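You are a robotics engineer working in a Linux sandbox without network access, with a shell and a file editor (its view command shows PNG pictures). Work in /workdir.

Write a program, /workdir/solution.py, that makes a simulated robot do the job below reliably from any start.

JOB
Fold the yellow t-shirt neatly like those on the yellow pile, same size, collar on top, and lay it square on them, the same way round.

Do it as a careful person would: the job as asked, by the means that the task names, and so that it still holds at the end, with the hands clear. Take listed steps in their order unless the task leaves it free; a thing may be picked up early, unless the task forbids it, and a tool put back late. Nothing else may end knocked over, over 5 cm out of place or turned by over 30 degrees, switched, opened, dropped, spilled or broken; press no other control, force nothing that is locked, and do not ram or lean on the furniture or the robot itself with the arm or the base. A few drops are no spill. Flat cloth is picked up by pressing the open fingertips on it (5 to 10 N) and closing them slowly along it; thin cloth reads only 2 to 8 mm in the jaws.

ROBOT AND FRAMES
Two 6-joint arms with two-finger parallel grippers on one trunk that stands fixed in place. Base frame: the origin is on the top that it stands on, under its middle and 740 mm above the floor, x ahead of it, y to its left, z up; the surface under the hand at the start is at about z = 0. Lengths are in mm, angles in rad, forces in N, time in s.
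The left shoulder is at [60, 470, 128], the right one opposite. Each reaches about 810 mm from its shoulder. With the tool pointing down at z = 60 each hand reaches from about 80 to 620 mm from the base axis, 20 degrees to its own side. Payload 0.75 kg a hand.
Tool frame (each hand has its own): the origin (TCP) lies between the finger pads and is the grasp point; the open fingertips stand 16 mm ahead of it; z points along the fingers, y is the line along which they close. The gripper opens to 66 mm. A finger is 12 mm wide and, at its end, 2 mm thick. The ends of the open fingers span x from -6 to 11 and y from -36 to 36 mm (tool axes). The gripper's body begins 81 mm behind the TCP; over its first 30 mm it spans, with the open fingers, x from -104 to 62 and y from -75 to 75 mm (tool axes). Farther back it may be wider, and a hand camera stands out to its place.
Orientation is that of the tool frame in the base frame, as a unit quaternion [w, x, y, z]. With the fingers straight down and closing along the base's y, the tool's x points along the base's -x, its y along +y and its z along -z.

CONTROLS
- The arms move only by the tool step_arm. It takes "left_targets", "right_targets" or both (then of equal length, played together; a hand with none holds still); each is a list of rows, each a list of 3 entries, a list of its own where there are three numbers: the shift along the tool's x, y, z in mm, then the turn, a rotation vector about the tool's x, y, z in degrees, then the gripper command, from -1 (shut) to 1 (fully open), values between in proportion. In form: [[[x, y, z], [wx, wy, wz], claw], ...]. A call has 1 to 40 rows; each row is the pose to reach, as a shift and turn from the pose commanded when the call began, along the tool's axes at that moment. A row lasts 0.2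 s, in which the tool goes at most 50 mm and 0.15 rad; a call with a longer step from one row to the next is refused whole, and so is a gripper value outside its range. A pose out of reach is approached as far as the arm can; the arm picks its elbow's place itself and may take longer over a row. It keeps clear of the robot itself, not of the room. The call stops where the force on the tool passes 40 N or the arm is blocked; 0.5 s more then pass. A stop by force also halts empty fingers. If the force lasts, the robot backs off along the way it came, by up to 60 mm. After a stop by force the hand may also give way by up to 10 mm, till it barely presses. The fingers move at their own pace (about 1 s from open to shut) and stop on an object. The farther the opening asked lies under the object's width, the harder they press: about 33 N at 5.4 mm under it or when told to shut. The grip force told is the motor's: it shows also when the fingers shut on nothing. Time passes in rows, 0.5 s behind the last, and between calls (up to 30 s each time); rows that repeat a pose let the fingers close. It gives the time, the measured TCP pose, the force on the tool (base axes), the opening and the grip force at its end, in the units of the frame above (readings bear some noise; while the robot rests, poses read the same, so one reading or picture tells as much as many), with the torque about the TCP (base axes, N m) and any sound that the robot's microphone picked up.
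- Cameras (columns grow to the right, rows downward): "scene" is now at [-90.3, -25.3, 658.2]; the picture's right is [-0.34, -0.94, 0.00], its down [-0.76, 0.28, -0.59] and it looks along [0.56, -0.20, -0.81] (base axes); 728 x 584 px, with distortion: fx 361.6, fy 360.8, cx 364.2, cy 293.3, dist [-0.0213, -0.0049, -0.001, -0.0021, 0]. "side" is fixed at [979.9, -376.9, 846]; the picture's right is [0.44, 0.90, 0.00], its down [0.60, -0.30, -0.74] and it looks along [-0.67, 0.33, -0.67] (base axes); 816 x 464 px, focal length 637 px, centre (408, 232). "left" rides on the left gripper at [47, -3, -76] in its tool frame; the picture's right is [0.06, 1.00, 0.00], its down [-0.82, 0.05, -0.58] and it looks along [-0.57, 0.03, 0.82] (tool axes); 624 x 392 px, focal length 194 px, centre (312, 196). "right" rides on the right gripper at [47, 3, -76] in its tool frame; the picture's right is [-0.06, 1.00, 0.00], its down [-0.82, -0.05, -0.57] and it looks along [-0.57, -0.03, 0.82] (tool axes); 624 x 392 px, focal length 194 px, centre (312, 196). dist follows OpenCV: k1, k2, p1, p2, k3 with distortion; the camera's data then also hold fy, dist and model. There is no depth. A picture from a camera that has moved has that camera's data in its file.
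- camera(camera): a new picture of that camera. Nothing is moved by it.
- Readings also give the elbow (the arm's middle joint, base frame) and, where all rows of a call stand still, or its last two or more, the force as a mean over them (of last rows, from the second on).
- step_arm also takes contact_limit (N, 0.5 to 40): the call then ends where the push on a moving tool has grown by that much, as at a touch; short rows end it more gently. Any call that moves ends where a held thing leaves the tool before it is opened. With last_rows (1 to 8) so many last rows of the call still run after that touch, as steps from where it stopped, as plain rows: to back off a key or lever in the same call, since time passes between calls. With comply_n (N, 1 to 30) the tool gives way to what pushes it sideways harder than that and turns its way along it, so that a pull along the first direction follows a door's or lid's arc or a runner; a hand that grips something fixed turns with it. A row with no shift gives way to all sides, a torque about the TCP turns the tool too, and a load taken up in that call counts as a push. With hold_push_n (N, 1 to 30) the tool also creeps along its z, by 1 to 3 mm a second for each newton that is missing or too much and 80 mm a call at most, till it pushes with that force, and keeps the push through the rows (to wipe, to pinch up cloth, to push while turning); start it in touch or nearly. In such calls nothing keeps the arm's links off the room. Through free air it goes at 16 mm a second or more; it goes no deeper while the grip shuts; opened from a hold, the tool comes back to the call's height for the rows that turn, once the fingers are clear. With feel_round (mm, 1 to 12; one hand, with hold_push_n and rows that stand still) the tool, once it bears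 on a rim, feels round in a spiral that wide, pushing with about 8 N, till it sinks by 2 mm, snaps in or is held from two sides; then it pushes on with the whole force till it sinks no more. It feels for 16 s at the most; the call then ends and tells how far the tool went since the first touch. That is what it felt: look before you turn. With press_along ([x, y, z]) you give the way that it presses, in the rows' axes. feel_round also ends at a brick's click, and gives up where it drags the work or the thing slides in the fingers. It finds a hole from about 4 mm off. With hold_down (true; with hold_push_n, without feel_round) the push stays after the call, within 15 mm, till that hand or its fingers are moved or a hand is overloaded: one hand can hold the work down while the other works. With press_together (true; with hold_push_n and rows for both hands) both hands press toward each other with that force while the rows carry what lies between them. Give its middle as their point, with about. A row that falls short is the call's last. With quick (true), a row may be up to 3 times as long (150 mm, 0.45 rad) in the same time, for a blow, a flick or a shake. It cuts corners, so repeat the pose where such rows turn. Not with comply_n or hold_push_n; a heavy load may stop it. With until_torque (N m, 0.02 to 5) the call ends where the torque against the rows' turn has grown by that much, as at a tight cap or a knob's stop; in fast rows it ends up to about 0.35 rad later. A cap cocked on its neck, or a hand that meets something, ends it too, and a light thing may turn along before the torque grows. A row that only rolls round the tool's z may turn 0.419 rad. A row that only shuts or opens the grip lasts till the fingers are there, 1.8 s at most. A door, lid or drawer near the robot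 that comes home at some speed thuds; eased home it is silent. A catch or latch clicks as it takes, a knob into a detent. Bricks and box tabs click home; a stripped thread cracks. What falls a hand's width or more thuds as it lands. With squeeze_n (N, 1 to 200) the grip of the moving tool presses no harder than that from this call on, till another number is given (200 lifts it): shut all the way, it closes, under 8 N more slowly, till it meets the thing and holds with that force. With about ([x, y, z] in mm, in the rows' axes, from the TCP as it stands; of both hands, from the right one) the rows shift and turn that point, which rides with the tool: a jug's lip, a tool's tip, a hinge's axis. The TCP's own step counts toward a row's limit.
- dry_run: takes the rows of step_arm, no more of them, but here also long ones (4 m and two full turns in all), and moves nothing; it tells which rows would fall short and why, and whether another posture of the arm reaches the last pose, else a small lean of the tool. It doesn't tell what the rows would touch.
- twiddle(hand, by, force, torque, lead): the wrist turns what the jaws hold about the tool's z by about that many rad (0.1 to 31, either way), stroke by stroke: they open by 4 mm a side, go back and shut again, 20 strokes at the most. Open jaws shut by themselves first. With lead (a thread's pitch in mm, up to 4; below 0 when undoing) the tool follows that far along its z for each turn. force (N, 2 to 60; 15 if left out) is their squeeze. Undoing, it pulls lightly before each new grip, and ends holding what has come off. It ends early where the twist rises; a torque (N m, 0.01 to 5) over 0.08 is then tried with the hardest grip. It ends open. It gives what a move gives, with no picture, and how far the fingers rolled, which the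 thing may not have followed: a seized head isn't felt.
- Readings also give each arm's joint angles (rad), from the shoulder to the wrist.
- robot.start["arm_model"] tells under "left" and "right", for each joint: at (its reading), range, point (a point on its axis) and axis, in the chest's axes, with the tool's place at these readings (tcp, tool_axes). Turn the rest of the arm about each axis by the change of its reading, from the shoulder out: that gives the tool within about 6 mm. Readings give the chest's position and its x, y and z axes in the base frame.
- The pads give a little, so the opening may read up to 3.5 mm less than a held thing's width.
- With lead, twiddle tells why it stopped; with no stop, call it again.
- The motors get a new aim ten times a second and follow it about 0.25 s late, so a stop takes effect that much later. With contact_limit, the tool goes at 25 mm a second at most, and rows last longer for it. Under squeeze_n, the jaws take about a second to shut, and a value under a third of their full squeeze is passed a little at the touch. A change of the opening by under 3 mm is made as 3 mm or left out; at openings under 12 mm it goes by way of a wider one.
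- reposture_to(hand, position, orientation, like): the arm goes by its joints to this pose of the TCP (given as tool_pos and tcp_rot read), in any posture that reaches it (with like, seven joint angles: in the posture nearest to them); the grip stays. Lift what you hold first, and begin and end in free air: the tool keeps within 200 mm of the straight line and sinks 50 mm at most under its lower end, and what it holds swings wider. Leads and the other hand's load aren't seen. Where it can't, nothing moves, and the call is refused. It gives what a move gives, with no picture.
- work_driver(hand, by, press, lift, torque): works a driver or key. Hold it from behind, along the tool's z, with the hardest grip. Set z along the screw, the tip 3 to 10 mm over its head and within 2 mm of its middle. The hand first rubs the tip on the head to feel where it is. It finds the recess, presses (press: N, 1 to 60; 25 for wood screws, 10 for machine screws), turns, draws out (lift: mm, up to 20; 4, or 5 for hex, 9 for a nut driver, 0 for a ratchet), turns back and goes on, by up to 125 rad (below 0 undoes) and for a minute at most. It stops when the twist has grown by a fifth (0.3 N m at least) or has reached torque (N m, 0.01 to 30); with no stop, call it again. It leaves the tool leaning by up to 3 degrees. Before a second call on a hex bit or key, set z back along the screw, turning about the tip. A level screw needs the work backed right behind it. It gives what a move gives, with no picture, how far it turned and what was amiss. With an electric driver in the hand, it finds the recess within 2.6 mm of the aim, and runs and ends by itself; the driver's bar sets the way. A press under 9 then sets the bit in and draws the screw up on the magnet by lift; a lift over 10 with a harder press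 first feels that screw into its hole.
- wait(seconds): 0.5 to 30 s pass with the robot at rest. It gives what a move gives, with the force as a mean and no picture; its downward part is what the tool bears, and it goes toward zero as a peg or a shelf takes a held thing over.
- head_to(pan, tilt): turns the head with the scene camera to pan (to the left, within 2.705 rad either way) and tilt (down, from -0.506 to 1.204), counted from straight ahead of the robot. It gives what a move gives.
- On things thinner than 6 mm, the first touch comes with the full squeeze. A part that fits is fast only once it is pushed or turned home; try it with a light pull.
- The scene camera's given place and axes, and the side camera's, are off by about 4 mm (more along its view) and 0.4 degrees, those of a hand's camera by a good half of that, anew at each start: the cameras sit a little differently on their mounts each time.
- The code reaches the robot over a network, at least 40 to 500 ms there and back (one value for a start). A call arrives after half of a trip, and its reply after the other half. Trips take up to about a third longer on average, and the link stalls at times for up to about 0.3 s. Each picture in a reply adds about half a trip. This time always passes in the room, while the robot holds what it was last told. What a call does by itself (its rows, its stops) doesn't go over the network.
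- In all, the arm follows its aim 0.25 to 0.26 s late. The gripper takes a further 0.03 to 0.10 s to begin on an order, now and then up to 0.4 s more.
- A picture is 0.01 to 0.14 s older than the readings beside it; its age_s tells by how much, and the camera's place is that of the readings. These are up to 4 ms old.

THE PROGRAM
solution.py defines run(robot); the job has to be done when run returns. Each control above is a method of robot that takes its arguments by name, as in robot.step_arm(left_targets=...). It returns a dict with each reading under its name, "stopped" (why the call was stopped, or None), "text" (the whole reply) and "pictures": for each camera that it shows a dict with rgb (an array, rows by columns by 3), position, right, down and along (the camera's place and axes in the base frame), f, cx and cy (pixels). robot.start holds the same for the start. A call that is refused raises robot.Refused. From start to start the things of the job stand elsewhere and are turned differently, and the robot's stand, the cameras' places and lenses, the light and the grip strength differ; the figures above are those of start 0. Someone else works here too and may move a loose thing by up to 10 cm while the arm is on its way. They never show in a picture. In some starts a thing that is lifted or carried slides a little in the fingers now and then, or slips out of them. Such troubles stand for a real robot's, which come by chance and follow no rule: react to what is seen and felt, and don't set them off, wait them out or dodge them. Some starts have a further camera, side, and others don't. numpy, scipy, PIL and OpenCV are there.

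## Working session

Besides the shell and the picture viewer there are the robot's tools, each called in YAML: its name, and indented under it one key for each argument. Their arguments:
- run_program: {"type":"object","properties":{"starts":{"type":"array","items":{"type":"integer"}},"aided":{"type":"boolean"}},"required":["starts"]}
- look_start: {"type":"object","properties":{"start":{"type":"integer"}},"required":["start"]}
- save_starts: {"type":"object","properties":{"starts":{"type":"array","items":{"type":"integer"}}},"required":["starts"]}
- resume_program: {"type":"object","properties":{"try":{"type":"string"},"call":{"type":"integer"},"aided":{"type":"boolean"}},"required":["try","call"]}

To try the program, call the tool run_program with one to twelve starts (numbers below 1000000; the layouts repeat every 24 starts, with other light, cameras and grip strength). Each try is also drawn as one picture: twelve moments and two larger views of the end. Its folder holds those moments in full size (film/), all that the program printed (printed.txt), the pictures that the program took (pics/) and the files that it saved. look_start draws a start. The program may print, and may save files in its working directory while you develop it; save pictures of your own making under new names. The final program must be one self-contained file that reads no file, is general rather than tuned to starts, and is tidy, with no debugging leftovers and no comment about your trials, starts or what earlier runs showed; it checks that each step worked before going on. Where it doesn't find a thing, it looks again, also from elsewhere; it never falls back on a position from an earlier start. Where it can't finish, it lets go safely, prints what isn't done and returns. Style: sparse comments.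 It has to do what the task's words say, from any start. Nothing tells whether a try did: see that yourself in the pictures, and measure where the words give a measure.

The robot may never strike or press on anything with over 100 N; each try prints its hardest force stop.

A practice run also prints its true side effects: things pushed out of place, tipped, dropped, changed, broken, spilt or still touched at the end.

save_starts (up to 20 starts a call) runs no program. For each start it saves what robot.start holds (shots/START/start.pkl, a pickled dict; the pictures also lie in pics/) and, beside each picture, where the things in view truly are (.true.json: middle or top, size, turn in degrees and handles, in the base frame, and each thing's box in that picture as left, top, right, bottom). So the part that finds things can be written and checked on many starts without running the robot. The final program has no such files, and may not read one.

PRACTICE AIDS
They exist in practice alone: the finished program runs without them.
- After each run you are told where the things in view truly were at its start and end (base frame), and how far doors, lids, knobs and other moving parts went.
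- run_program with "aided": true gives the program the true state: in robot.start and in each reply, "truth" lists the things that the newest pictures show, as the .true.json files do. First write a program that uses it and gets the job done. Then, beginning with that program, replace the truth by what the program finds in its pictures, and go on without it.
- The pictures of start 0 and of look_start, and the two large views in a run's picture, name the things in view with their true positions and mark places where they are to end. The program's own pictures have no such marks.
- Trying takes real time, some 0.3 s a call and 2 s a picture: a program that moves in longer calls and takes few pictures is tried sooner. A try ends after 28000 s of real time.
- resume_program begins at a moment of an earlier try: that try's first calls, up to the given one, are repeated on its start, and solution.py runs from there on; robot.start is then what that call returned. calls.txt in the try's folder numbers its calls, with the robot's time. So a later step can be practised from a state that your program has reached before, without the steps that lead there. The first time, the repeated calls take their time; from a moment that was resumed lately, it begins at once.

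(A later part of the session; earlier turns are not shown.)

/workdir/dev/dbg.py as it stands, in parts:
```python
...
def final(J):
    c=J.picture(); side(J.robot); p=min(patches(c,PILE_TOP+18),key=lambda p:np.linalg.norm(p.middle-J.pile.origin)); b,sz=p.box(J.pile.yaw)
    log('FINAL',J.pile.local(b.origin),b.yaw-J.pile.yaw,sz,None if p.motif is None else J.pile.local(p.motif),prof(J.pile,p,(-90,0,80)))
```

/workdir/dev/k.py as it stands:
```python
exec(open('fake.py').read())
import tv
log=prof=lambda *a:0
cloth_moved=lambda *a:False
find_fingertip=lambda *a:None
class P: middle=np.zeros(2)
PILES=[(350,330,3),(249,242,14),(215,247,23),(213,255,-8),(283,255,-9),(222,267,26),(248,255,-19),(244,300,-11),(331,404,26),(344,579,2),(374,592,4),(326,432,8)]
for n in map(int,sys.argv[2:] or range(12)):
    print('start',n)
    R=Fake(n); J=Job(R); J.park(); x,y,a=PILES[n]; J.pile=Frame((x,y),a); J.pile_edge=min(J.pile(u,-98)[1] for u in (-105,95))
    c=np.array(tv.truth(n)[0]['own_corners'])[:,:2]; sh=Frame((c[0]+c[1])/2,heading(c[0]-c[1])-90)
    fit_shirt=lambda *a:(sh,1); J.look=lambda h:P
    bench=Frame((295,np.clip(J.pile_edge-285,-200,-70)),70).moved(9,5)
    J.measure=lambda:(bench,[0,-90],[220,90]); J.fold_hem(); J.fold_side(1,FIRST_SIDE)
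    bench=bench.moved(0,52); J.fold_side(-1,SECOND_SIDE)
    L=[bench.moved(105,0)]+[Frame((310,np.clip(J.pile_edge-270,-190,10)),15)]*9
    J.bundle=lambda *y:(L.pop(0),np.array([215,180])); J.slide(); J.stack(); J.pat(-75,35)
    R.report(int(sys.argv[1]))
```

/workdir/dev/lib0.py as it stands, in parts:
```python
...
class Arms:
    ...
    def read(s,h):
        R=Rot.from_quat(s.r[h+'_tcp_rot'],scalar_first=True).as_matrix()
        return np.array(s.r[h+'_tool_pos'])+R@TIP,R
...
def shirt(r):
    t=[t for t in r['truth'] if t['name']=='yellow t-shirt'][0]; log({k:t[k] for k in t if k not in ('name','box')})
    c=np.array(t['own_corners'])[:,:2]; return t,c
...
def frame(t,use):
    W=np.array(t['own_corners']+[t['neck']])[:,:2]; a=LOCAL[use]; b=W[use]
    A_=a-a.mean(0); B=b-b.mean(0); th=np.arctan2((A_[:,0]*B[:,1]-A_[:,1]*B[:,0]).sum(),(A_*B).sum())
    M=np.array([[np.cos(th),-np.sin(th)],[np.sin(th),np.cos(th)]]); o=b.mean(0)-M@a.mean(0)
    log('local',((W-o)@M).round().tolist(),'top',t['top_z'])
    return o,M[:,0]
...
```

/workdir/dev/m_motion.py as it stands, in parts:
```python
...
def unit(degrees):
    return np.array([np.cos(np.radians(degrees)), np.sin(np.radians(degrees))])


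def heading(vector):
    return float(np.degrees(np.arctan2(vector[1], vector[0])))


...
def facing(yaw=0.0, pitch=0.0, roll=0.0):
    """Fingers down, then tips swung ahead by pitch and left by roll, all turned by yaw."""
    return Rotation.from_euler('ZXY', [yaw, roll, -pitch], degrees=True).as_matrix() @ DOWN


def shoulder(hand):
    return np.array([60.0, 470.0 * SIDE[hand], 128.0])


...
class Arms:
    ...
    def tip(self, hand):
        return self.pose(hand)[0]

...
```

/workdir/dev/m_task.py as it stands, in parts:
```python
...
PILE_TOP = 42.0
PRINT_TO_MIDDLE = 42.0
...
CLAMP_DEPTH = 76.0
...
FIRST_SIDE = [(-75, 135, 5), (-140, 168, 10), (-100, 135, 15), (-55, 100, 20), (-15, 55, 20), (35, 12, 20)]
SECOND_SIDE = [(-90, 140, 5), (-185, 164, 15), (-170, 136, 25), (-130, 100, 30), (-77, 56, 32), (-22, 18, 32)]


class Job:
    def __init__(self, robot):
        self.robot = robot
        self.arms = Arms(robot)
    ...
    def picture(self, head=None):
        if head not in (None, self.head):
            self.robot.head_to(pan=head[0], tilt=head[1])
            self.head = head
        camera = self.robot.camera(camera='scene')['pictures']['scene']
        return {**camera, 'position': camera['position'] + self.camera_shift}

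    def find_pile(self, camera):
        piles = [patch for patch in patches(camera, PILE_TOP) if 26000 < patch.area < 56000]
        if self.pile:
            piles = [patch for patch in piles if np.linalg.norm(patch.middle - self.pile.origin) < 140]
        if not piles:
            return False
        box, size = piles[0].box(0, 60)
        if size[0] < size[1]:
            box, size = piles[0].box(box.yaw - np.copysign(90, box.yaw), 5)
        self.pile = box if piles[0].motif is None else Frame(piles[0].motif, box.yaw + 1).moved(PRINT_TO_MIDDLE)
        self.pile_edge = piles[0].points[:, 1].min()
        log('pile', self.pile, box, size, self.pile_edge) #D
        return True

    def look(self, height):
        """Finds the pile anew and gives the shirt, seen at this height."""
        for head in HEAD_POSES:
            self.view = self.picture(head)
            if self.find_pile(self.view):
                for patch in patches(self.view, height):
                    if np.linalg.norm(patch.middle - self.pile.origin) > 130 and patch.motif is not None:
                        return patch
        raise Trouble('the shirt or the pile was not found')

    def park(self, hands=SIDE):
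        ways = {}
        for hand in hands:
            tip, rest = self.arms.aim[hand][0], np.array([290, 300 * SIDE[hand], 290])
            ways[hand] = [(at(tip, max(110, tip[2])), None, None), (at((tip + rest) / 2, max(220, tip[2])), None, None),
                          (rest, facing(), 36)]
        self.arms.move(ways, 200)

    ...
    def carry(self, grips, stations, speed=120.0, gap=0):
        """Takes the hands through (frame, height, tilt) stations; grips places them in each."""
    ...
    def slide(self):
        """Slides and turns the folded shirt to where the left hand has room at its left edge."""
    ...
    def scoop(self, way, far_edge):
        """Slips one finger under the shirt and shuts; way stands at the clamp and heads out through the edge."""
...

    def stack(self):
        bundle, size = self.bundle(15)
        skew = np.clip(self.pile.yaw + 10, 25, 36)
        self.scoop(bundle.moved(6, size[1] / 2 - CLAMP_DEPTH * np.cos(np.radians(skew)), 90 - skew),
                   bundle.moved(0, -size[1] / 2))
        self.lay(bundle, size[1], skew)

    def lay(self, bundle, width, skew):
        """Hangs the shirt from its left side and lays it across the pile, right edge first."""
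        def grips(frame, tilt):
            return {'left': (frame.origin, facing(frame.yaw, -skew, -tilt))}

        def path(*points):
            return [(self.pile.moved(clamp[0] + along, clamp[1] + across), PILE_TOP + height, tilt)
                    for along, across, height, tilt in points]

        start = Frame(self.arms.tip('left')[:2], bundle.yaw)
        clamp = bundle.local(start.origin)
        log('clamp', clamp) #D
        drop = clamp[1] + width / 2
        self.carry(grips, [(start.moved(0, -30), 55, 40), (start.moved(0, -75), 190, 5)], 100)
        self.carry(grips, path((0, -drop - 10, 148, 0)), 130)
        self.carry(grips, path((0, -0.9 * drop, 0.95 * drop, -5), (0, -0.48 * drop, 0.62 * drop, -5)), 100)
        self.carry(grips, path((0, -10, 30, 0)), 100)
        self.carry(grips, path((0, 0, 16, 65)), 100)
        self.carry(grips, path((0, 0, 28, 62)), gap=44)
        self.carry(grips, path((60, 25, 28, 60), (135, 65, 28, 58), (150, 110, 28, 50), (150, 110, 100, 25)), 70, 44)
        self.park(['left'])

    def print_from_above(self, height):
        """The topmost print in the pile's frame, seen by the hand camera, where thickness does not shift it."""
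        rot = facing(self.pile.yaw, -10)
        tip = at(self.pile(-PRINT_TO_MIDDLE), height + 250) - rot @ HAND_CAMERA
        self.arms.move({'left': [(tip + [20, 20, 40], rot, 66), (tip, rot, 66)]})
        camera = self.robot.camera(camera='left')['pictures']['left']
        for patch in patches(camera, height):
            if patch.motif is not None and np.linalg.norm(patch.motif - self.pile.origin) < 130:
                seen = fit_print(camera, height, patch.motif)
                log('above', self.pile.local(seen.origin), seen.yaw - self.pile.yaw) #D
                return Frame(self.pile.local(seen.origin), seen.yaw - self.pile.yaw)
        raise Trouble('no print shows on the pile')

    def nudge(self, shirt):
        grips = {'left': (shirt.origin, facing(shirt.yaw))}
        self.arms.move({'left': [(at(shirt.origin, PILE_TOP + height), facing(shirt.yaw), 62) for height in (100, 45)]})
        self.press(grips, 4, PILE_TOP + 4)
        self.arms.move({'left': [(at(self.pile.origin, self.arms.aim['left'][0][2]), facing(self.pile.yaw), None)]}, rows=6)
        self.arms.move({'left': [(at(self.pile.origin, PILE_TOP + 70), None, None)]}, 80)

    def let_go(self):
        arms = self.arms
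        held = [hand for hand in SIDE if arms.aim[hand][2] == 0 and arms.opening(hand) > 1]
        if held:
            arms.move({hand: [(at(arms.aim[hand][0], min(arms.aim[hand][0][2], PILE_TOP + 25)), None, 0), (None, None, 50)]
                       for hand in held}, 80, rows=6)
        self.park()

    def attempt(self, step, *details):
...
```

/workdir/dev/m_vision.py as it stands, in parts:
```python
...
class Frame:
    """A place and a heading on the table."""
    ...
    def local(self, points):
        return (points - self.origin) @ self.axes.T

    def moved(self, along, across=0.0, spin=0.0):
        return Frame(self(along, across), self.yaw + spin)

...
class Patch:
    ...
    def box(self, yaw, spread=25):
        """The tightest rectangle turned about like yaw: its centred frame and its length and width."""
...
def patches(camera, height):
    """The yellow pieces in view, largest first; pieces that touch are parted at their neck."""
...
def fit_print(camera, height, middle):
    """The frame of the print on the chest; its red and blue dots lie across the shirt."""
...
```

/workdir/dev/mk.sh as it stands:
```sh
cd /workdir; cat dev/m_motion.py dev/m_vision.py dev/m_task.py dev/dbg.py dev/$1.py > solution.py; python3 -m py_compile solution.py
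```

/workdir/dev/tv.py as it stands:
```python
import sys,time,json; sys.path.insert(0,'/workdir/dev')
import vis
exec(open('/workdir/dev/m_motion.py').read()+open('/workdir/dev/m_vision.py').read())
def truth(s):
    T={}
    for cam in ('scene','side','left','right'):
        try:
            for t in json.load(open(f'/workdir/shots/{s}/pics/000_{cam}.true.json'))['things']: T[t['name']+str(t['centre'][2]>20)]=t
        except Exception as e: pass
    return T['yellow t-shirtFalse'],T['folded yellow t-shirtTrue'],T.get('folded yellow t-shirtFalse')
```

View /workdir/tmp/a.png

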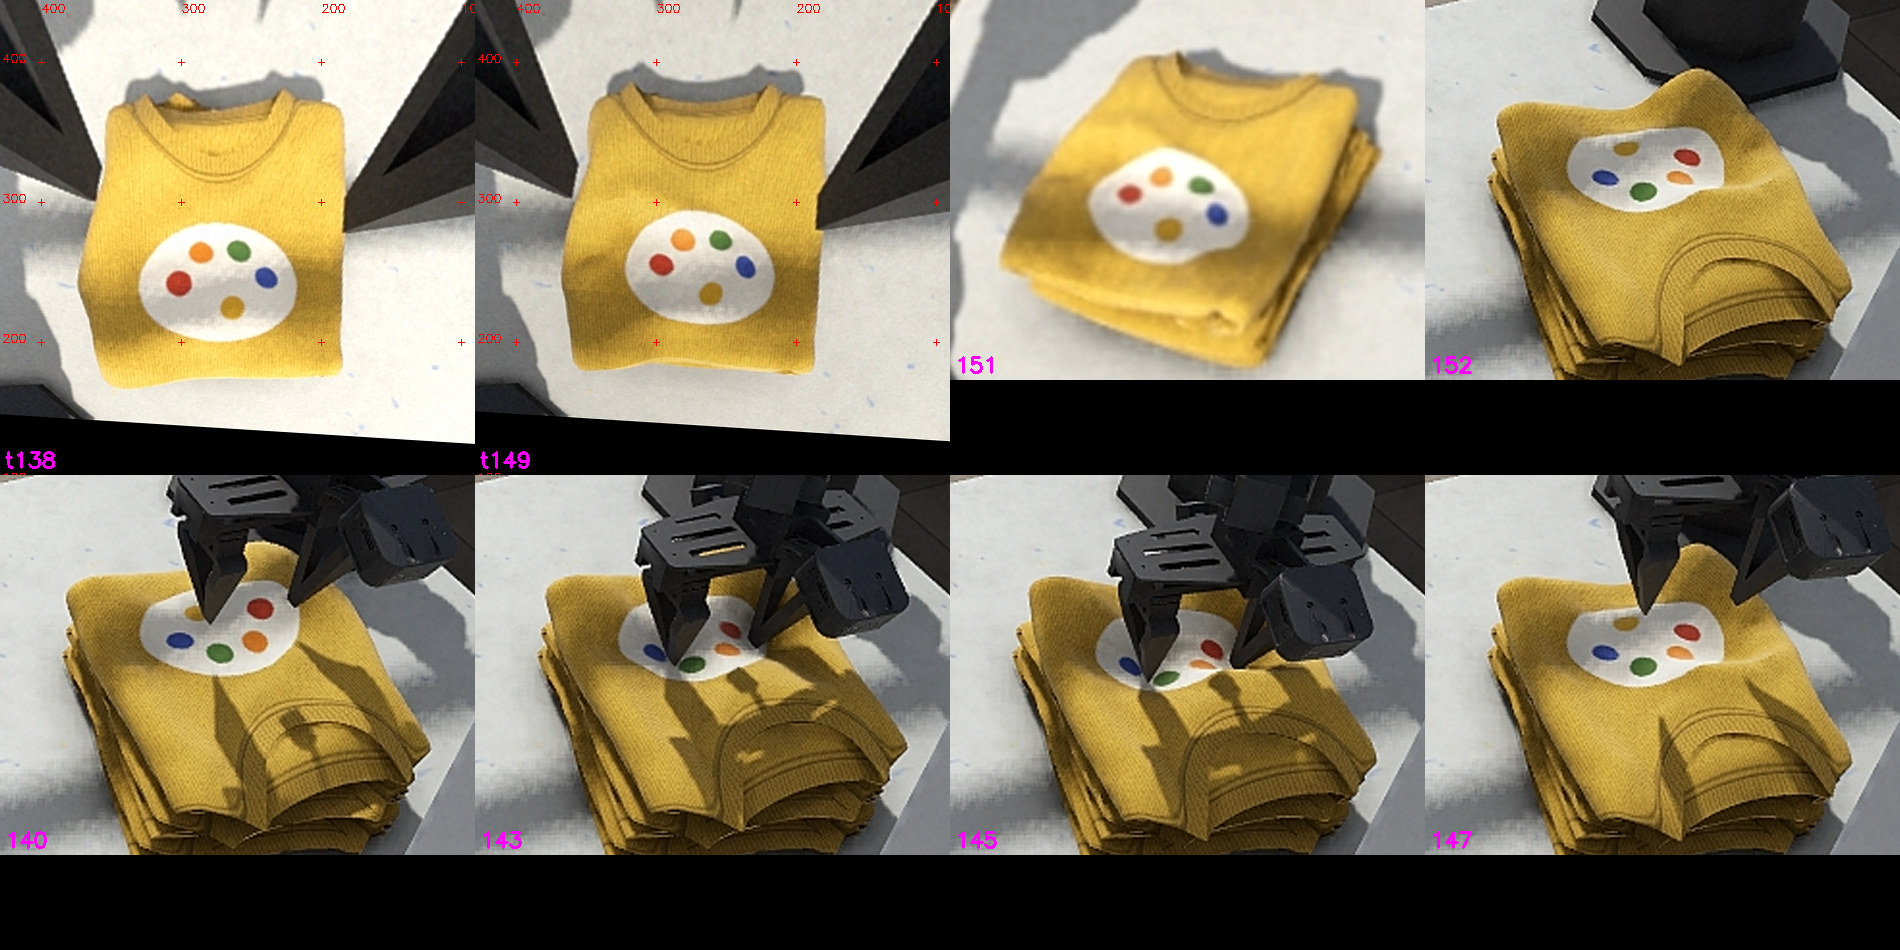

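```bash
cd /workdir/dev
python3 - <<'E'
s=open('m_task.py').read()
a=s.index('    def find_pile('); b=s.index('    def look(')
s=s[:a]+'''    def find_pile(self, camera):
        for patch in patches(camera, PILE_TOP):
            if patch.motif is None or not 26000 < patch.area < 56000:
                continue
            if self.pile is None or np.linalg.norm(patch.middle - self.pile.origin) < 140:
                self.pile = fit_print(camera, PILE_TOP, patch.motif).moved(PRINT_TO_MIDDLE)
                self.pile_edge = patch.points[:, 1].min()
                log('pile', self.pile, patch.box(self.pile.yaw), self.pile_edge) #D
                return True
        return False

'''+s[b:]
a=s.index('    def stack('); b=s.index('    def print_from_above(')
s=s[:a]+'''    def stack(self):
        below = self.print_from_above(PILE_TOP)
        self.park(['left'])
        bundle, size = self.bundle(15)
        skew = np.clip(self.pile.yaw + 5, 25, 36)
        self.scoop(bundle.moved(4, size[1] / 2 - CLAMP_DEPTH * np.cos(np.radians(skew)), 90 - skew),
                   bundle.moved(0, -size[1] / 2))
        self.lay(bundle, size[1], skew)
        above = self.print_from_above(PILE_TOP + 30)
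        log('RESULT', below.local(above.origin), above.yaw - below.yaw) #D
        self.park(['left'])

    def lay(self, bundle, width, skew):
        """Hangs the shirt from its left side and lays it across the pile, right edge first."""
        def grips(frame, tilt):
            return {'left': (frame.origin, facing(frame.yaw, -skew, -tilt))}

        start = Frame(self.arms.tip('left')[:2], bundle.yaw)
        clamp = bundle.local(start.origin)
        log('clamp', clamp) #D
        drop = clamp[1] + width / 2
        self.carry(grips, [(start.moved(0, -30), 55, 40), (start.moved(0, -75), PILE_TOP + 1.4 * drop, 5)], 100)
        self.find_pile(self.picture())
        end = self.pile.moved(*SWEEP_ALLOWANCE).moved(*clamp)
        arc = [(end.moved(0, across * drop), PILE_TOP + height * drop, tilt) for across, height, tilt in LAYING]
        self.carry(grips, arc[:1], 130)
        self.carry(grips, arc[1:] + [(end, PILE_TOP + 16, 65)], 100)
        self.carry(grips, [(end, PILE_TOP + 30, 65)], 100, 44)

        # The near left corner lands curled under; the lower finger pushes it out before it withdraws.
        corner = end.moved(-60, 19)
        base = shoulder('left')[:2] - corner.origin
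        clear = heading(base) - np.degrees(np.arcsin(min(1, 185 / np.linalg.norm(base))))
        skew = max(35, corner.yaw + 90 - (clear + 90) % 360 + 90)
        out = Frame(corner(*(unit(90 - skew) * (68 / np.cos(np.radians(skew)) + 15))), corner.yaw)
        self.carry(grips, [(corner, PILE_TOP + 30, 65)], 70, 44)
        self.carry(grips, [(out, PILE_TOP + 28, 65)], 70, 44)

'''+s[b:]
a=s.index('    def nudge('); b=s.index('    def let_go(')
open('old_tug.py','a').write(s[a:b])
s=s[:a]+s[b:]
s=s.replace('''(-22, 18, 32)]
''','''(-22, 18, 32)]
# The arc onto the pile: offset and height as shares of the hanging width, and the hand's tilt.
LAYING = [(-1.18, 1.4, 0), (-1.02, 0.94, -5), (-0.57, 0.61, -5), (-0.11, 0.28, 0)]
# Shift and turn against the drag of the finger that leaves from under the shirt.
SWEEP_ALLOWANCE = (7.0, -9.0, -6.0)
''')
s+='''
    def work(self):
        self.park()
        for name, step, details in (('folding the hem under', self.fold_hem, ()),
                                    ('folding the left side', self.fold_side, (1, FIRST_SIDE)),
                                    ('folding the right side', self.fold_side, (-1, SECOND_SIDE)),
                                    ('making room beside the shirt', self.slide, ()),
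                                    ('laying the shirt on the pile', self.stack, ())):
            try:
                self.attempt(step, *details)
            except Trouble as trouble:
                print(f'Not done: {name}, and what follows it; {trouble}.')
                return
        print('The shirt lies folded on the pile.')


def run(robot):
    Job(robot).work()
'''
open('m_task.py','w').write(s)
s=open('k.py').read()
s=s.replace("J.slide(); J.stack(); J.pat(-75,35)","J.slide(); J.find_pile=lambda c:0; patches=lambda *a:[type('Q',(),dict(motif=J.pile.origin))]; fit_print=lambda *a:J.pile; J.stack()")
open('k.py','w').write(s)
E
cat > full.py <<'E'
def run(robot):
    J=Job(robot); CAMS.update(park=['side']); J.work()
    try: final(J)
    except Exception as e: log('nofinal',e)
E
python3 k.py 0; python3 k.py 1 2 5 9 | grep -E "start|lay|above|park"; bash mk.sh full
```

```text
start 0
start 1
start 2
start 3
start 4
start 5
start 6
start 7
start 8
start 9
start 10
BAD ('calibrate', 'left') 18 [-54.  -7.  81. -18.  12. -34. 279.] [-39.  12. 125.   2.  99.  38. 461.   8.   0.]
start 11
start 2
    ('park', 'left') 86 [ -83.   -4.   40.  -23.   49. -134.  391.] [-36.  50. 100.  15. 104. -36. 570.  10.   0.]
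    ('park', 'right') 103 [  25.  -12.   72.  -19.   48. -134.  352.] [ 83.  29. 109.  32. 104.  36. 491.   8.   0.]
    ('print_from_above', 'left') 19 [-50. -14.  81. -44.  86. -73. 259.] [ 13.  16. 129.  -2. 103.  44. 460.  13.   0.]
    ('lay', 'left') 62 [-62.   5.  39. -72.  33. -67. 205.] [ 16.  65. 140. -21. 100.  55. 571.  14.   0.]
start 5
    ('park', 'left') 86 [ -83.   -7.   39.  -22.   49. -132.  383.] [-36.  50. 102.  15. 104. -36. 571.  12.   0.]
    ('park', 'right') 104 [  26.  -11.   64.  -19.   48. -132.  360.] [ 83.  30. 107.  32. 104.  50. 514.   8.   0.]
    ('print_from_above', 'left') 19 [-46. -14.  82. -40.  88. -72. 277.] [ 17.  20. 126.  -2. 103.  45. 459.  13.   0.]
    ('lay', 'left') 62 [-60.   6.  39. -69.  41. -67. 216.] [ 19.  64. 138. -23. 101.  55. 571.  16.   0.]
start 9
    ('park', 'left') 92 [ -81.  -11.   48.  -20.   47. -124.  341.] [ 19.  45. 112.  14. 104.  18. 554.   8.   1.]
    ('park', 'right') 110 [  35.   -5.   39.  -18.   50. -125.  404.] [ 84.  52.  96.  27. 104.  64. 571.  12.   1.]
    ('print_from_above', 'left') 23 [-31.  -5.  60. -11.  94. -31. 429.] [ 41.  47.  90.   4. 117.  60. 526.   8.   0.]
    ('lay', 'left') 67 [-52.  14.  39. -85.  44. -70. 397.] [ 42.  55.  98.   8. 121.  66. 571.  17.   0.]
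```

run_program:
  starts: [9,2]
  aided: true

```text
start 9: the program ran to its end; ended at 201 s after 117 calls; force stops 3, the hardest at 44 N; side effects: none; picture: runs/031_start9/film.png
truly, at the start (base frame, mm): yellow t-shirt middle [371.0, 128.0, 2.0], its own corners (two of the hem, then the upper outer ends) [[178.0, 337.0, 2.0], [111.0, 11.0, 2.0], [433.0, -142.0, 3.0], [534.0, 352.0, 3.0]], the middle of its top edge [570.0, 87.0, 2.0], 100% lying open; folded yellow t-shirt middle [344.0, 579.0, 31.0], turned -88.0 degrees; wooden chest middle [274.0, -255.0, 39.0], turned -90.0 degrees; folded yellow t-shirt middle [355.0, 572.0, 10.0], turned -91.0 degrees; wooden foot middle [189.0, -310.0, 17.0], turned -90.0 degrees; wooden pelvis middle [275.0, -360.0, 27.0], turned -90.0 degrees; wooden foot middle [189.0, -370.0, 17.0], turned -90.0 degrees
truly, at the end (base frame, mm): yellow t-shirt middle [300.0, 16.0, 12.0], its own corners (two of the hem, then the upper outer ends) [[401.0, 59.0, 2.0], [404.0, -19.0, 2.0], [318.0, 45.0, 9.0], [350.0, -28.0, 1.0]], the middle of its top edge [390.0, 79.0, 16.0], 27% lying open; wooden chest middle [274.0, -255.0, 39.0], turned -90.0 degrees; wooden pelvis middle [275.0, -360.0, 27.0], turned -90.0 degrees; wooden foot middle [189.0, -310.0, 17.0], turned -90.0 degrees; wooden foot middle [189.0, -370.0, 17.0], turned -90.0 degrees; figure plinth middle [245.0, -490.0, 15.0], turned -90.0 degrees; folded yellow t-shirt middle [344.0, 579.0, 31.0], turned -88.0 degrees; folded yellow t-shirt middle [355.0, 572.0, 10.0], turned -91.0 degrees; leaflet middle [538.0, -530.0, 133.0], turned -90.0 degrees; wooden thigh middle [304.0, -615.0, 51.0], turned -90.0 degrees; wooden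 head middle [244.0, -615.0, 32.0], turned -90.0 degrees
Not done: laying the shirt on the pile, and what follows it; a move ended early (stopped in row 3 (left hand): the force on the tool passed its limit at 40 N (the readings are from after the stop); the commanded pose is now the measured one).

start 2: the program ran to its end; ended at 180 s after 101 calls; force stops 0; side effects: tee pile was pushed out of place; picture: runs/031_start2/film.png
truly, at the start (base frame, mm): yellow t-shirt middle [458.0, -56.0, 2.0], its own corners (two of the hem, then the upper outer ends) [[250.0, 139.0, 2.0], [207.0, -191.0, 2.0], [540.0, -321.0, 3.0], [605.0, 178.0, 3.0]], the middle of its top edge [657.0, -81.0, 4.0], 100% lying open; folded yellow t-shirt middle [215.0, 247.0, 31.0], turned -67.0 degrees; folded yellow t-shirt middle [228.0, 243.0, 10.0], turned -69.0 degrees; wooden chest middle [324.0, -455.0, 39.0], turned -90.0 degrees; wooden foot middle [239.0, -510.0, 17.0], turned -90.0 degrees; wooden pelvis middle [325.0, -560.0, 27.0], turned -90.0 degrees; wooden foot middle [239.0, -570.0, 17.0], turned -90.0 degrees
truly, at the end (base frame, mm): yellow t-shirt middle [236.0, 326.0, 59.0], its own corners (two of the hem, then the upper outer ends) [[285.0, 385.0, 43.0], [302.0, 349.0, 54.0], [234.0, 383.0, 63.0], [261.0, 320.0, 43.0]], the middle of its top edge [354.0, 362.0, 43.0], 25% lying open; folded yellow t-shirt middle [242.0, 338.0, 31.0], turned -63.0 degrees; folded yellow t-shirt middle [270.0, 340.0, 10.0], turned -69.0 degrees; wooden chest middle [324.0, -455.0, 39.0], turned -90.0 degrees; wooden foot middle [239.0, -510.0, 17.0], turned -90.0 degrees; wooden pelvis middle [325.0, -560.0, 27.0], turned -90.0 degrees;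 wooden foot middle [239.0, -570.0, 17.0], turned -90.0 degrees
The shirt lies folded on the pile.
```

```bash
cd /workdir/dev; cat lg.sh; sed 's/  */ /g; s/, /,/g; s/\[ /[/g' ../runs/031_start9/log.txt | cut -c1-210
```

```text
d=$(ls -d /workdir/runs/$1* | head -1); date; ls $d/pics/*.png | xargs -n1 basename | sed 's/.png//' | xargs; cat $d/log.txt | cut -c1-220 | grep -v "${2:-^park}" | sed 's/  */ /g; s/\[ /[/g; s/, /,/g'
park t2.7 w3 | l [290 300 290] e[-1 -1 2] F[0 1 -8] op 35.9 0 | r [290 -300 290] e[2 -2 -1] F[10 8 8] op 35.8 0 
 T [[178,337,2],[111,11,2],[433,-142,3],[534,352,3],[570,87,2]] 8.0
pile <[337.5 568.3] 2.1> (<[325. 552.] 0.1>,array([206.2,195.9])) 448.0
shirt <[143.8 166.3] -11.2> 1.0
hover t8.9 w14 | l [288 199 25] e[-1 3 4] F[1 -1 6] op 0.0 17 | r [265 81 25] e[0 -2 5] F[2 2 5] op 0.0 18 
seen [array([5.6,1.8]),array([18.7,14.8])]
hover t11.3 w19 | l [386 253 22] e[-1 0 3] F[0 -1 4] op 53.8 0 | r [338 14 22] e[3 -1 7] F[1 2 6] op 54.4 0 
press t13.0 w25 | l [386 253 -6] e[2 0 12] F[1 0 27] op 54.9 3 | r [338 14 -6] e[3 0 12] F[5 9 13] op 54.4 0 
press t13.9 w32 | r [338 14 -11] e[4 2 17] F[7 9 18] op 54.5 0 
pinch t16.8 w65 | l [386 253 -6] e[3 -2 12] F[0 0 22] op 3.8 22 | r [338 14 -11] e[0 4 16] F[-4 -4 10] op 3.5 22 
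 T [[209,338,2],[138,13,8],[412,-136,2],[511,356,3],[551,92,2]] 27.0
pinch t18.1 w88 | l [386 253 40] e[1 0 0] F[0 0 -8] op 3.6 22 | r [338 14 40] e[0 2 1] F[0 0 -8] op 3.3 22 
 T [[213,334,2],[145,8,5],[404,-134,2],[505,356,2],[544,93,2]] 58.0
fold_hem t20.6 w134 | l [394 267 235] e[0 0 -2] F[1 -2 -7] op 3.6 22 | r [347 27 235] e[-3 0 -1] F[2 3 -5] op 3.3 22 
 T [[377,303,37],[316,47,33],[323,-5,81],[387,320,92],[385,140,37]] 251.0
fold_hem t23.8 w192 | l [264 202 225] e[0 -1 1] F[-3 11 -8] op 3.7 22 | r [493 118 225] e[-1 -2 8] F[-10 -11 0] op 3.3 22 
 T [[237,163,38],[495,99,25],[528,92,87],[222,198,88],[389,157,37]] 249.0
fold_hem t27.3 w268 | l [211 56 85] e[2 4 1] F[-1 14 0] op 3.7 22 | r [440 -27 85] e[1 1 -10] F[20 18 0] op 3.2 23 
 T [[227,154,1],[482,78,2],[495,0,1],[195,129,1],[378,143,5]] 108.0
fold_hem t28.9 w300 | l [189 -5 12] e[3 1 0] F[-2 19 0] op 3.7 22 | r [418 -88 12] e[-2 1 2] F[15 13 -2] op 3.2 22 
 T [[218,157,1],[481,69,1],[488,-15,1],[172,106,1],[371,134,5]] 42.0
fold_hem t30.2 w320 | l [189 -5 12] e[3 0 -1] F[0 4 4] op 29.7 0 | r [418 -88 12] e[-2 0 3] F[11 9 -4] op 30.2 0 
fold_hem t31.9 w332 | l [185 -14 80] e[3 3 -6] F[3 -22 0] op 29.7 0 | r [415 -98 80] e[0 0 6] F[-13 -13 -2] op 30.2 0 
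park t38.4 w339 | l [290 300 290] e[1 -1 0] F[2 -3 -7] op 35.7 0 | r [290 -300 290] e[0 0 1] F[1 2 -8] op 36.2 0 
pile <[349.6 576.5] 2.0> (<[336.8 560. ] 1.0>,array([206.3,197. ])) 456.0
fold <[316. -65.7] 72.3> [69. -0.] ([(15,-164,159),(80,-205,206),(170,-174,178)],'u',[(-70,-1,215),(0,-2,210),(70,-2,214)])
pile <[349.7 576.7] 2.1> (<[336.9 560.8] 1.1>,array([206.2,196.3])) 456.0
fold <[316. -65.8] 72.3> [69.1 0. ] ([(15,-164,159),(80,-205,206),(170,-174,178)],'u',[(-70,-1,215),(0,-2,211),(70,-1,214)])
hover t43.2 w352 | l [284 117 22] e[1 1 2] F[2 0 6] op 54.0 0 | r [243 -13 22] e[1 -3 6] F[1 3 6] op 52.2 0 
press t45.4 w373 | l [284 117 -6] e[2 -3 14] F[1 1 26] op 54.5 1 | r [243 -13 -6] e[1 2 15] F[-2 -6 13] op 51.9 1 
press t46.4 w383 | r [243 -13 -14] e[2 4 23] F[-2 -2 20] op 52.9 1 
pinch t48.7 w409 | l [284 117 -6] e[2 -4 14] F[-1 0 19] op 6.9 16 | r [243 -13 -14] e[2 7 23] F[-2 -1 18] op 6.6 13 
 T [[236,167,2],[464,66,1],[472,-21,1],[170,104,1],[350,132,5]] 32.0
pinch t50.0 w434 | l [284 117 40] e[-1 0 -3] F[2 -1 -9] op 6.7 16 | r [243 -13 40] e[-1 1 2] F[0 1 -8] op 6.3 12 
 T [[240,166,2],[457,71,1],[468,-18,1],[169,102,1],[344,136,6]] 60.0
fold_side t52.6 w480 | l [417 74 168] e[-1 1 0] F[-13 10 -6] op 6.7 16 | r [376 -56 168] e[-1 2 5] F[-10 -13 -6] op 6.3 13 
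 T [[411,108,95],[457,70,2],[467,-18,1],[385,41,23],[436,107,107]] 191.0
fold_side t53.9 w494 | l [379 86 135] e[-3 0 -6] F[12 -13 0] op 6.7 16 | r [338 -43 135] e[-2 -1 -1] F[9 16 1] op 6.2 12 
 T [[372,116,55],[457,70,1],[467,-18,1],[367,34,1],[397,115,69]] 153.0
fold_side t55.2 w507 | l [336 100 100] e[0 1 -7] F[11 -12 -2] op 6.7 15 | r [295 -30 100] e[-1 -2 6] F[2 3 5] op 6.2 12 
 T [[341,124,19],[457,70,1],[467,-18,1],[367,34,1],[356,125,34]] 126.0
fold_side t56.7 w521 | l [298 112 55] e[1 3 -4] F[9 -10 -4] op 6.7 15 | r [257 -17 55] e[1 -1 5] F[1 3 6] op 6.2 12 
 T [[341,129,2],[457,70,1],[467,-18,1],[367,34,1],[341,128,8]] 80.0
fold_side t58.2 w534 | l [251 127 12] e[3 2 -1] F[6 -10 -1] op 6.8 16 | r [209 -2 12] e[1 -1 5] F[1 2 6] op 6.2 12 
 T [[319,137,7],[430,84,1],[442,-6,1],[354,47,1],[313,141,17]] 37.0
fold_side t59.6 w545 | l [251 127 14] e[0 3 -4] F[3 -4 -10] op 27.8 0 | r [209 -2 14] e[-1 -2 1] F[0 -3 0] op 28.2 0 
 T [[322,139,2],[430,84,1],[442,-6,1],[354,47,1],[316,144,12]] 32.0
fold_side t61.0 w555 | l [222 136 80] e[2 1 -4] F[0 -2 -9] op 27.8 0 | r [181 7 80] e[0 -1 -1] F[0 0 -8] op 28.2 0 
park t65.6 w560 | l [290 300 290] e[0 -1 2] F[-8 5 -9] op 36.8 0 | r [290 -300 290] e[0 -3 2] F[-8 -6 -10] op 34.2 0 
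pile <[349.7 576.6] 2.1> (<[336.9 560.9] 1.1>,array([206. ,196.7])) 456.0
fold <[267.5 -50.5] 71.2> [70.6 0. ] ([(15,-159,72),(80,-205,79),(170,-171,81)],'u',[(-70,-2,206),(0,-1,205),(70,6,211)])
pile <[349.7 576.4] 1.9> (<[336.9 560.6] 0.9>,array([206.3,195.5])) 456.0
fold <[267.5 -50.6] 71.2> [70.8 0. ] ([(15,-159,72),(80,-205,79),(170,-171,81)],'u',[(-70,-2,206),(0,-1,205),(70,6,211)])
hover t70.5 w572 | l [415 72 22] e[1 3 -1] F[2 -2 5] op 52.8 0 | r [371 -56 22] e[-2 3 6] F[2 2 6] op 54.2 0 
press t72.2 w587 | l [415 72 -6] e[3 -1 16] F[2 0 20] op 53.4 1 | r [371 -56 -6] e[-1 6 16] F[0 0 14] op 54.3 0 
 T [[323,139,2],[430,80,1],[441,-6,1],[354,47,1],[319,144,8]] 30.0
press t73.0 w594 | r [371 -56 -12] e[0 8 22] F[2 1 20] op 54.3 0 
pinch t75.3 w614 | l [415 72 -6] e[0 -5 16] F[-9 9 17] op 7.7 14 | r [371 -56 -12] e[1 10 22] F[-1 1 15] op 7.1 13 
 T [[336,137,2],[420,76,1],[433,-3,1],[361,43,1],[343,137,8]] 38.0
pinch t76.6 w625 | l [415 72 40] e[-1 -2 -3] F[0 -1 -8] op 7.0 12 | r [371 -56 40] e[-2 4 2] F[0 1 -9] op 6.3 10 
 T [[336,137,2],[420,79,28],[428,-2,1],[362,43,1],[343,137,8]] 59.0
fold_side t79.6 w653 | l [240 132 164] e[-1 0 -4] F[10 -12 1] op 7.0 12 | r [196 3 164] e[2 1 3] F[2 7 -6] op 6.2 10 
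 T [[335,136,2],[247,143,149],[238,79,56],[363,43,1],[238,168,62]] 181.0
fold_side t80.7 w664 | l [254 127 136] e[0 -1 0] F[-11 6 -3] op 6.9 12 | r [210 -2 136] e[1 0 7] F[2 4 5] op 6.2 10 
 T [[335,136,3],[259,139,122],[245,73,30],[363,43,1],[232,163,35]] 155.0
fold_side t82.2 w679 | l [292 114 100] e[1 -2 -2] F[-13 8 -2] op 6.9 11 | r [248 -14 100] e[1 0 3] F[-3 -1 3] op 6.2 10 
 T [[335,136,3],[295,124,84],[250,68,17],[363,43,1],[232,161,29]] 114.0
fold_side t83.7 w695 | l [342 97 56] e[-1 -1 -1] F[-16 10 0] op 6.9 12 | r [298 -32 56] e[0 1 6] F[-11 -9 0] op 6.2 11 
 T [[335,136,2],[343,108,40],[254,67,13],[363,43,1],[268,155,44]] 72.0
fold_side t85.2 w710 | l [394 79 18] e[-2 0 -1] F[-18 12 3] op 6.9 12 | r [350 -49 18] e[0 2 6] F[-14 -9 2] op 6.2 10 
 T [[340,137,2],[393,91,2],[291,67,12],[368,43,1],[312,144,17]] 47.0
fold_side t86.6 w724 | l [394 79 20] e[3 0 0] F[-11 7 0] op 27.9 0 | r [350 -49 20] e[1 2 6] F[-8 -6 1] op 28.2 0 
 T [[341,137,2],[399,91,2],[292,68,11],[369,43,1],[313,146,18]] 46.0
fold_side t88.0 w734 | l [423 70 80] e[-2 1 -2] F[20 -17 1] op 27.9 0 | r [379 -59 80] e[0 0 1] F[10 10 -2] op 28.2 0 
park t92.7 w740 | l [290 300 290] e[1 -2 -1] F[11 -8 6] op 36.9 0 | r [290 -300 290] e[-1 -2 0] F[1 0 -8] op 34.2 0 
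pile <[349.7 576.5] 2.2> (<[337. 560.8] 1.2>,array([206.4,196.7])) 456.0
fold <[268.3 -47.9] 69.9> [69.7 0. ] ([(15,-115,63),(80,-111,75),(170,-111,81)],'u',[(-70,0,207),(0,-1,204),(70,17,206)])
pile <[349.7 576.5] 2.0> (<[337. 560.] 0.0>,array([206.2,195.8])) 456.0
bundle <[317.7 42.8] 73.1> [205.4 186.4] [-32.4 19.8] ([(-90,-92,83),(0,-93,95),(80,-93,94)],'u',[(-70,-105,99),(0,-105,101),(70,-98,111)])
hover t97.5 w750 | r [318 43 35] e[0 0 7] F[-9 -20 -1] op 62.2 0 
press t99.4 w761 | r [318 43 -3] e[0 1 15] F[2 4 13] op 62.2 0 
 T [[341,137,2],[398,91,2],[293,69,5],[370,44,1],[316,144,18]] 47.0
slide t103.4 w803 | r [315 10 -3] e[-2 5 14] F[8 18 4] op 62.0 0 
 T [[387,103,2],[415,32,3],[315,62,6],[368,5,1],[370,117,17]] 45.0
park t106.7 w816 | r [290 -300 290] e[0 -2 -1] F[10 8 8] op 35.5 0 
 T [[389,98,2],[416,27,2],[315,58,9],[368,0,1],[371,114,16]] 44.0
pile <[349.7 576.5] 2.0> (<[337. 561.] -1.0>,array([205.1,197. ])) 456.0
bundle <[322.4 30.5] 42.6> [204.8 182.8] [-31.2 19.7] ([(-90,-90,78),(0,-91,92),(80,-93,94)],'u',[(-70,-101,99),(0,-106,99),(70,-99,108)])
TROUBLE the shirt did not slide along
park t108.9 w821 | l [290 300 290] e[-1 0 0] F[5 -3 2] op 36.9 0 | r [290 -300 290] e[-1 -4 0] F[9 7 6] op 35.5 0 
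pile <[349.7 576.6] 2.1> (<[337. 560.2] 1.1>,array([206.3,195.4])) 456.0
bundle <[323.5 30.5] 45.0> [206.3 181.2] [-31. 21.8] ([(-90,-86,82),(0,-91,92),(80,-95,91)],'u',[(-70,-104,96),(0,-107,99),(70,-97,110)])
hover t113.2 w829 | r [324 30 35] e[0 3 6] F[-1 -2 3] op 61.7 0 
press t115.1 w838 | r [324 30 -3] e[-1 2 13] F[3 6 13] op 61.5 0 
 T [[389,98,2],[416,27,2],[315,59,5],[369,0,1],[371,113,18]] 45.0
slide t118.6 w879 | r [315 10 -3] e[-2 5 14] F[10 23 4] op 61.9 1 
 T [[401,63,2],[404,-12,2],[319,47,5],[352,-24,1],[389,81,18]] 45.0
park t121.9 w892 | r [290 -300 290] e[1 -2 -1] F[11 8 8] op 35.7 0 
 T [[401,59,2],[404,-16,2],[318,44,9],[351,-28,1],[389,79,17]] 44.0
pile <[349.7 576.7] 2.2> (<[337. 560.7] -0.8>,array([205.3,196.7])) 456.0
bundle <[316.7 18.6] 25.4> [205. 181.3] [-29.5 23. ] ([(-90,-87,81),(0,-91,92),(80,-93,91)],'u',[(-70,-102,98),(0,-107,100),(70,-98,108)])
print_from_above t126.1 w900 | l [338 576 193] e[0 0 0] F[13 6 5] op 65.9 0 
above [-42.7 -15. ] -2.6811628573071067
park t129.0 w904 | l [290 300 290] e[-2 2 1] F[-7 6 -9] op 35.9 0 
pile <[349.6 576.7] 2.2> (<[337.1 560.7] -1.3>,array([205.3,197.4])) 456.0
bundle <[316.4 18.9] 24.5> [204.6 181.9] [-29.7 22.1] ([(-90,-89,80),(0,-91,92),(80,-92,92)],'u',[(-70,-101,99),(0,-106,99),(70,-99,107)])
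scoop t132.8 w911 | l [312 120 39] e[2 1 1] F[2 1 5] op 65.7 0 
hover t137.2 w915 | r [342 -37 35] e[-4 -1 8] F[2 2 6] op 62.1 0 
press t139.1 w926 | r [342 -37 2] e[-2 3 13] F[2 0 12] op 62.1 0 
scoop t140.6 w936 | l [312 120 17] e[3 1 21] F[-2 1 2] op 64.9 0 stopped in row 3 (left hand): the force on the tool passed its limit at 40 N (the readings are from after the stop); the commanded pose is now th
 ['stops so far: 1,the hardest at 40 N','stopped in row 3 (left hand): the force on the tool passed its limit at 40 N (the readings are from after the stop); the commanded pose is now the measured one']
WHY stopped in row 3 (left hand): the force on the tool passed its limit at 40 N (the readings are from after the stop); the commanded pose is now the measured one
TROUBLE a move ended early (stopped in row 3 (left hand): the force on the tool passed its limit at 40 N (the readings are from after the stop); the commanded pose is now the measured one)
park t146.3 w948 | l [290 300 290] e[-2 0 1] F[-7 6 -10] op 36.4 0 | r [290 -300 290] e[-4 -4 13] F[-2 -1 -8] op 36.1 0 
 ['stops so far: 1,the hardest at 40 N']
print_from_above t149.8 w953 | l [338 576 193] e[-2 -1 -1] F[13 6 4] op 63.4 0 
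 ['stops so far: 1,the hardest at 40 N']
above [-42.6 -15.2] -2.775576169165199
park t152.8 w957 | l [290 300 290] e[-1 4 1] F[-7 6 -8] op 35.7 0 
 ['stops so far: 1,the hardest at 40 N']
pile <[349.7 576.6] 2.1> (<[336.8 560.6] 1.1>,array([206.2,195.9])) 456.0
bundle <[317.5 18.8] 26.4> [205.2 180.8] [-29.7 23.7] ([(-90,-86,82),(0,-92,92),(80,-93,91)],'u',[(-70,-103,95),(0,-108,100),(70,-98,108)])
scoop t156.6 w964 | l [310 119 39] e[1 0 1] F[1 -1 6] op 65.7 0 
 ['stops so far: 1,the hardest at 40 N']
hover t161.1 w968 | r [344 -35 35] e[1 2 23] F[2 1 5] op 61.5 0 
 ['stops so far: 1,the hardest at 40 N']
press t162.9 w974 | r [344 -35 2] e[2 4 23] F[3 1 5] op 61.5 0 
 ['stops so far: 1,the hardest at 40 N']
press t163.8 w981 | r [344 -35 -4] e[2 5 23] F[2 2 7] op 61.5 0 
 ['stops so far: 1,the hardest at 40 N']
press t164.7 w989 | r [344 -35 -7] e[2 5 25] F[3 1 7] op 61.5 0 
 ['stops so far: 1,the hardest at 40 N']
press t165.6 w999 | r [344 -35 -10] e[2 5 26] F[-1 -2 8] op 61.5 0 
 ['stops so far: 1,the hardest at 40 N']
scoop t167.1 w1017 | l [310 119 17] e[1 1 20] F[-9 18 28] op 63.3 0 stopped in row 3 (left hand): the force on the tool passed its limit at 44 N (the readings are from after the stop); the commanded pose is now
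 ['stops so far: 2,the hardest at 44 N','stopped in row 3 (left hand): the force on the tool passed its limit at 44 N (the readings are from after the stop); the commanded pose is now the measured one']
WHY stopped in row 3 (left hand): the force on the tool passed its limit at 44 N (the readings are from after the stop); the commanded pose is now the measured one
TROUBLE a move ended early (stopped in row 3 (left hand): the force on the tool passed its limit at 44 N (the readings are from after the stop); the commanded pose is now the measured one)
park t172.8 w1033 | l [290 300 290] e[-1 -1 3] F[-8 6 -9] op 36.4 0 | r [290 -300 290] e[-7 -8 20] F[-3 -2 -9] op 36.2 0 
 ['stops so far: 2,the hardest at 44 N']
print_from_above t176.3 w1039 | l [338 576 193] e[-1 -1 -1] F[12 5 3] op 65.7 0 
 ['stops so far: 2,the hardest at 44 N']
above [-42.9 -15.1] -2.62117998070123
park t179.3 w1043 | l [290 300 290] e[-1 1 1] F[-8 6 -9] op 36.4 0 
 ['stops so far: 2,the hardest at 44 N']
pile <[349.7 576.6] 2.0> (<[337. 560.5] 1.5>,array([206.5,195.8])) 456.0
bundle <[316.6 18.7] 24.0> [204.1 182.7] [-29.9 22.2] ([(-90,-90,79),(0,-92,92),(80,-92,94)],'u',[(-70,-100,98),(0,-106,99),(70,-100,108)])
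scoop t183.1 w1050 | l [312 120 39] e[-1 -2 4] F[2 1 5] op 66.0 0 
 ['stops so far: 2,the hardest at 44 N']
hover t187.5 w1054 | r [342 -37 35] e[4 4 39] F[1 1 6] op 60.2 0 
 ['stops so far: 2,the hardest at 44 N']
press t189.4 w1059 | r [342 -37 2] e[4 6 37] F[2 2 5] op 60.2 0 
 ['stops so far: 2,the hardest at 44 N']
press t190.3 w1067 | r [342 -37 -4] e[5 6 35] F[-3 -4 3] op 60.2 0 
 ['stops so far: 2,the hardest at 44 N']
press t191.2 w1089 | r [342 -37 -14] e[5 7 36] F[2 1 6] op 60.2 0 
 ['stops so far: 2,the hardest at 44 N']
press t192.1 w1106 | r [342 -37 -19] e[5 7 38] F[1 0 7] op 60.3 0 
 ['stops so far: 2,the hardest at 44 N']
scoop t193.7 w1136 | l [312 120 17] e[0 -1 21] F[-2 2 2] op 64.7 0 stopped in row 3 (left hand): the force on the tool passed its limit at 40 N (the readings are from after the stop); the commanded pose is now 
 ['stops so far: 3,the hardest at 44 N','stopped in row 3 (left hand): the force on the tool passed its limit at 40 N (the readings are from after the stop); the commanded pose is now the measured one']
WHY stopped in row 3 (left hand): the force on the tool passed its limit at 40 N (the readings are from after the stop); the commanded pose is now the measured one
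TROUBLE a move ended early (stopped in row 3 (left hand): the force on the tool passed its limit at 40 N (the readings are from after the stop); the commanded pose is now the measured one)
park t200.1 w1163 | l [290 300 290] e[-1 -2 4] F[-7 6 -9] op 35.0 0 | r [290 -300 290] e[-7 -11 28] F[-4 -1 -8] op 34.8 0 
 ['stops so far: 3,the hardest at 44 N']
FINAL [-25.9 -31.7] -2.0 [198.2 191.6] [-53.9 -16. ] ([(-90,-121,60),(0,-130,65),(80,-79,48)],'u',[(-70,-129,80),(0,-123,74),(70,-45,60)])
```

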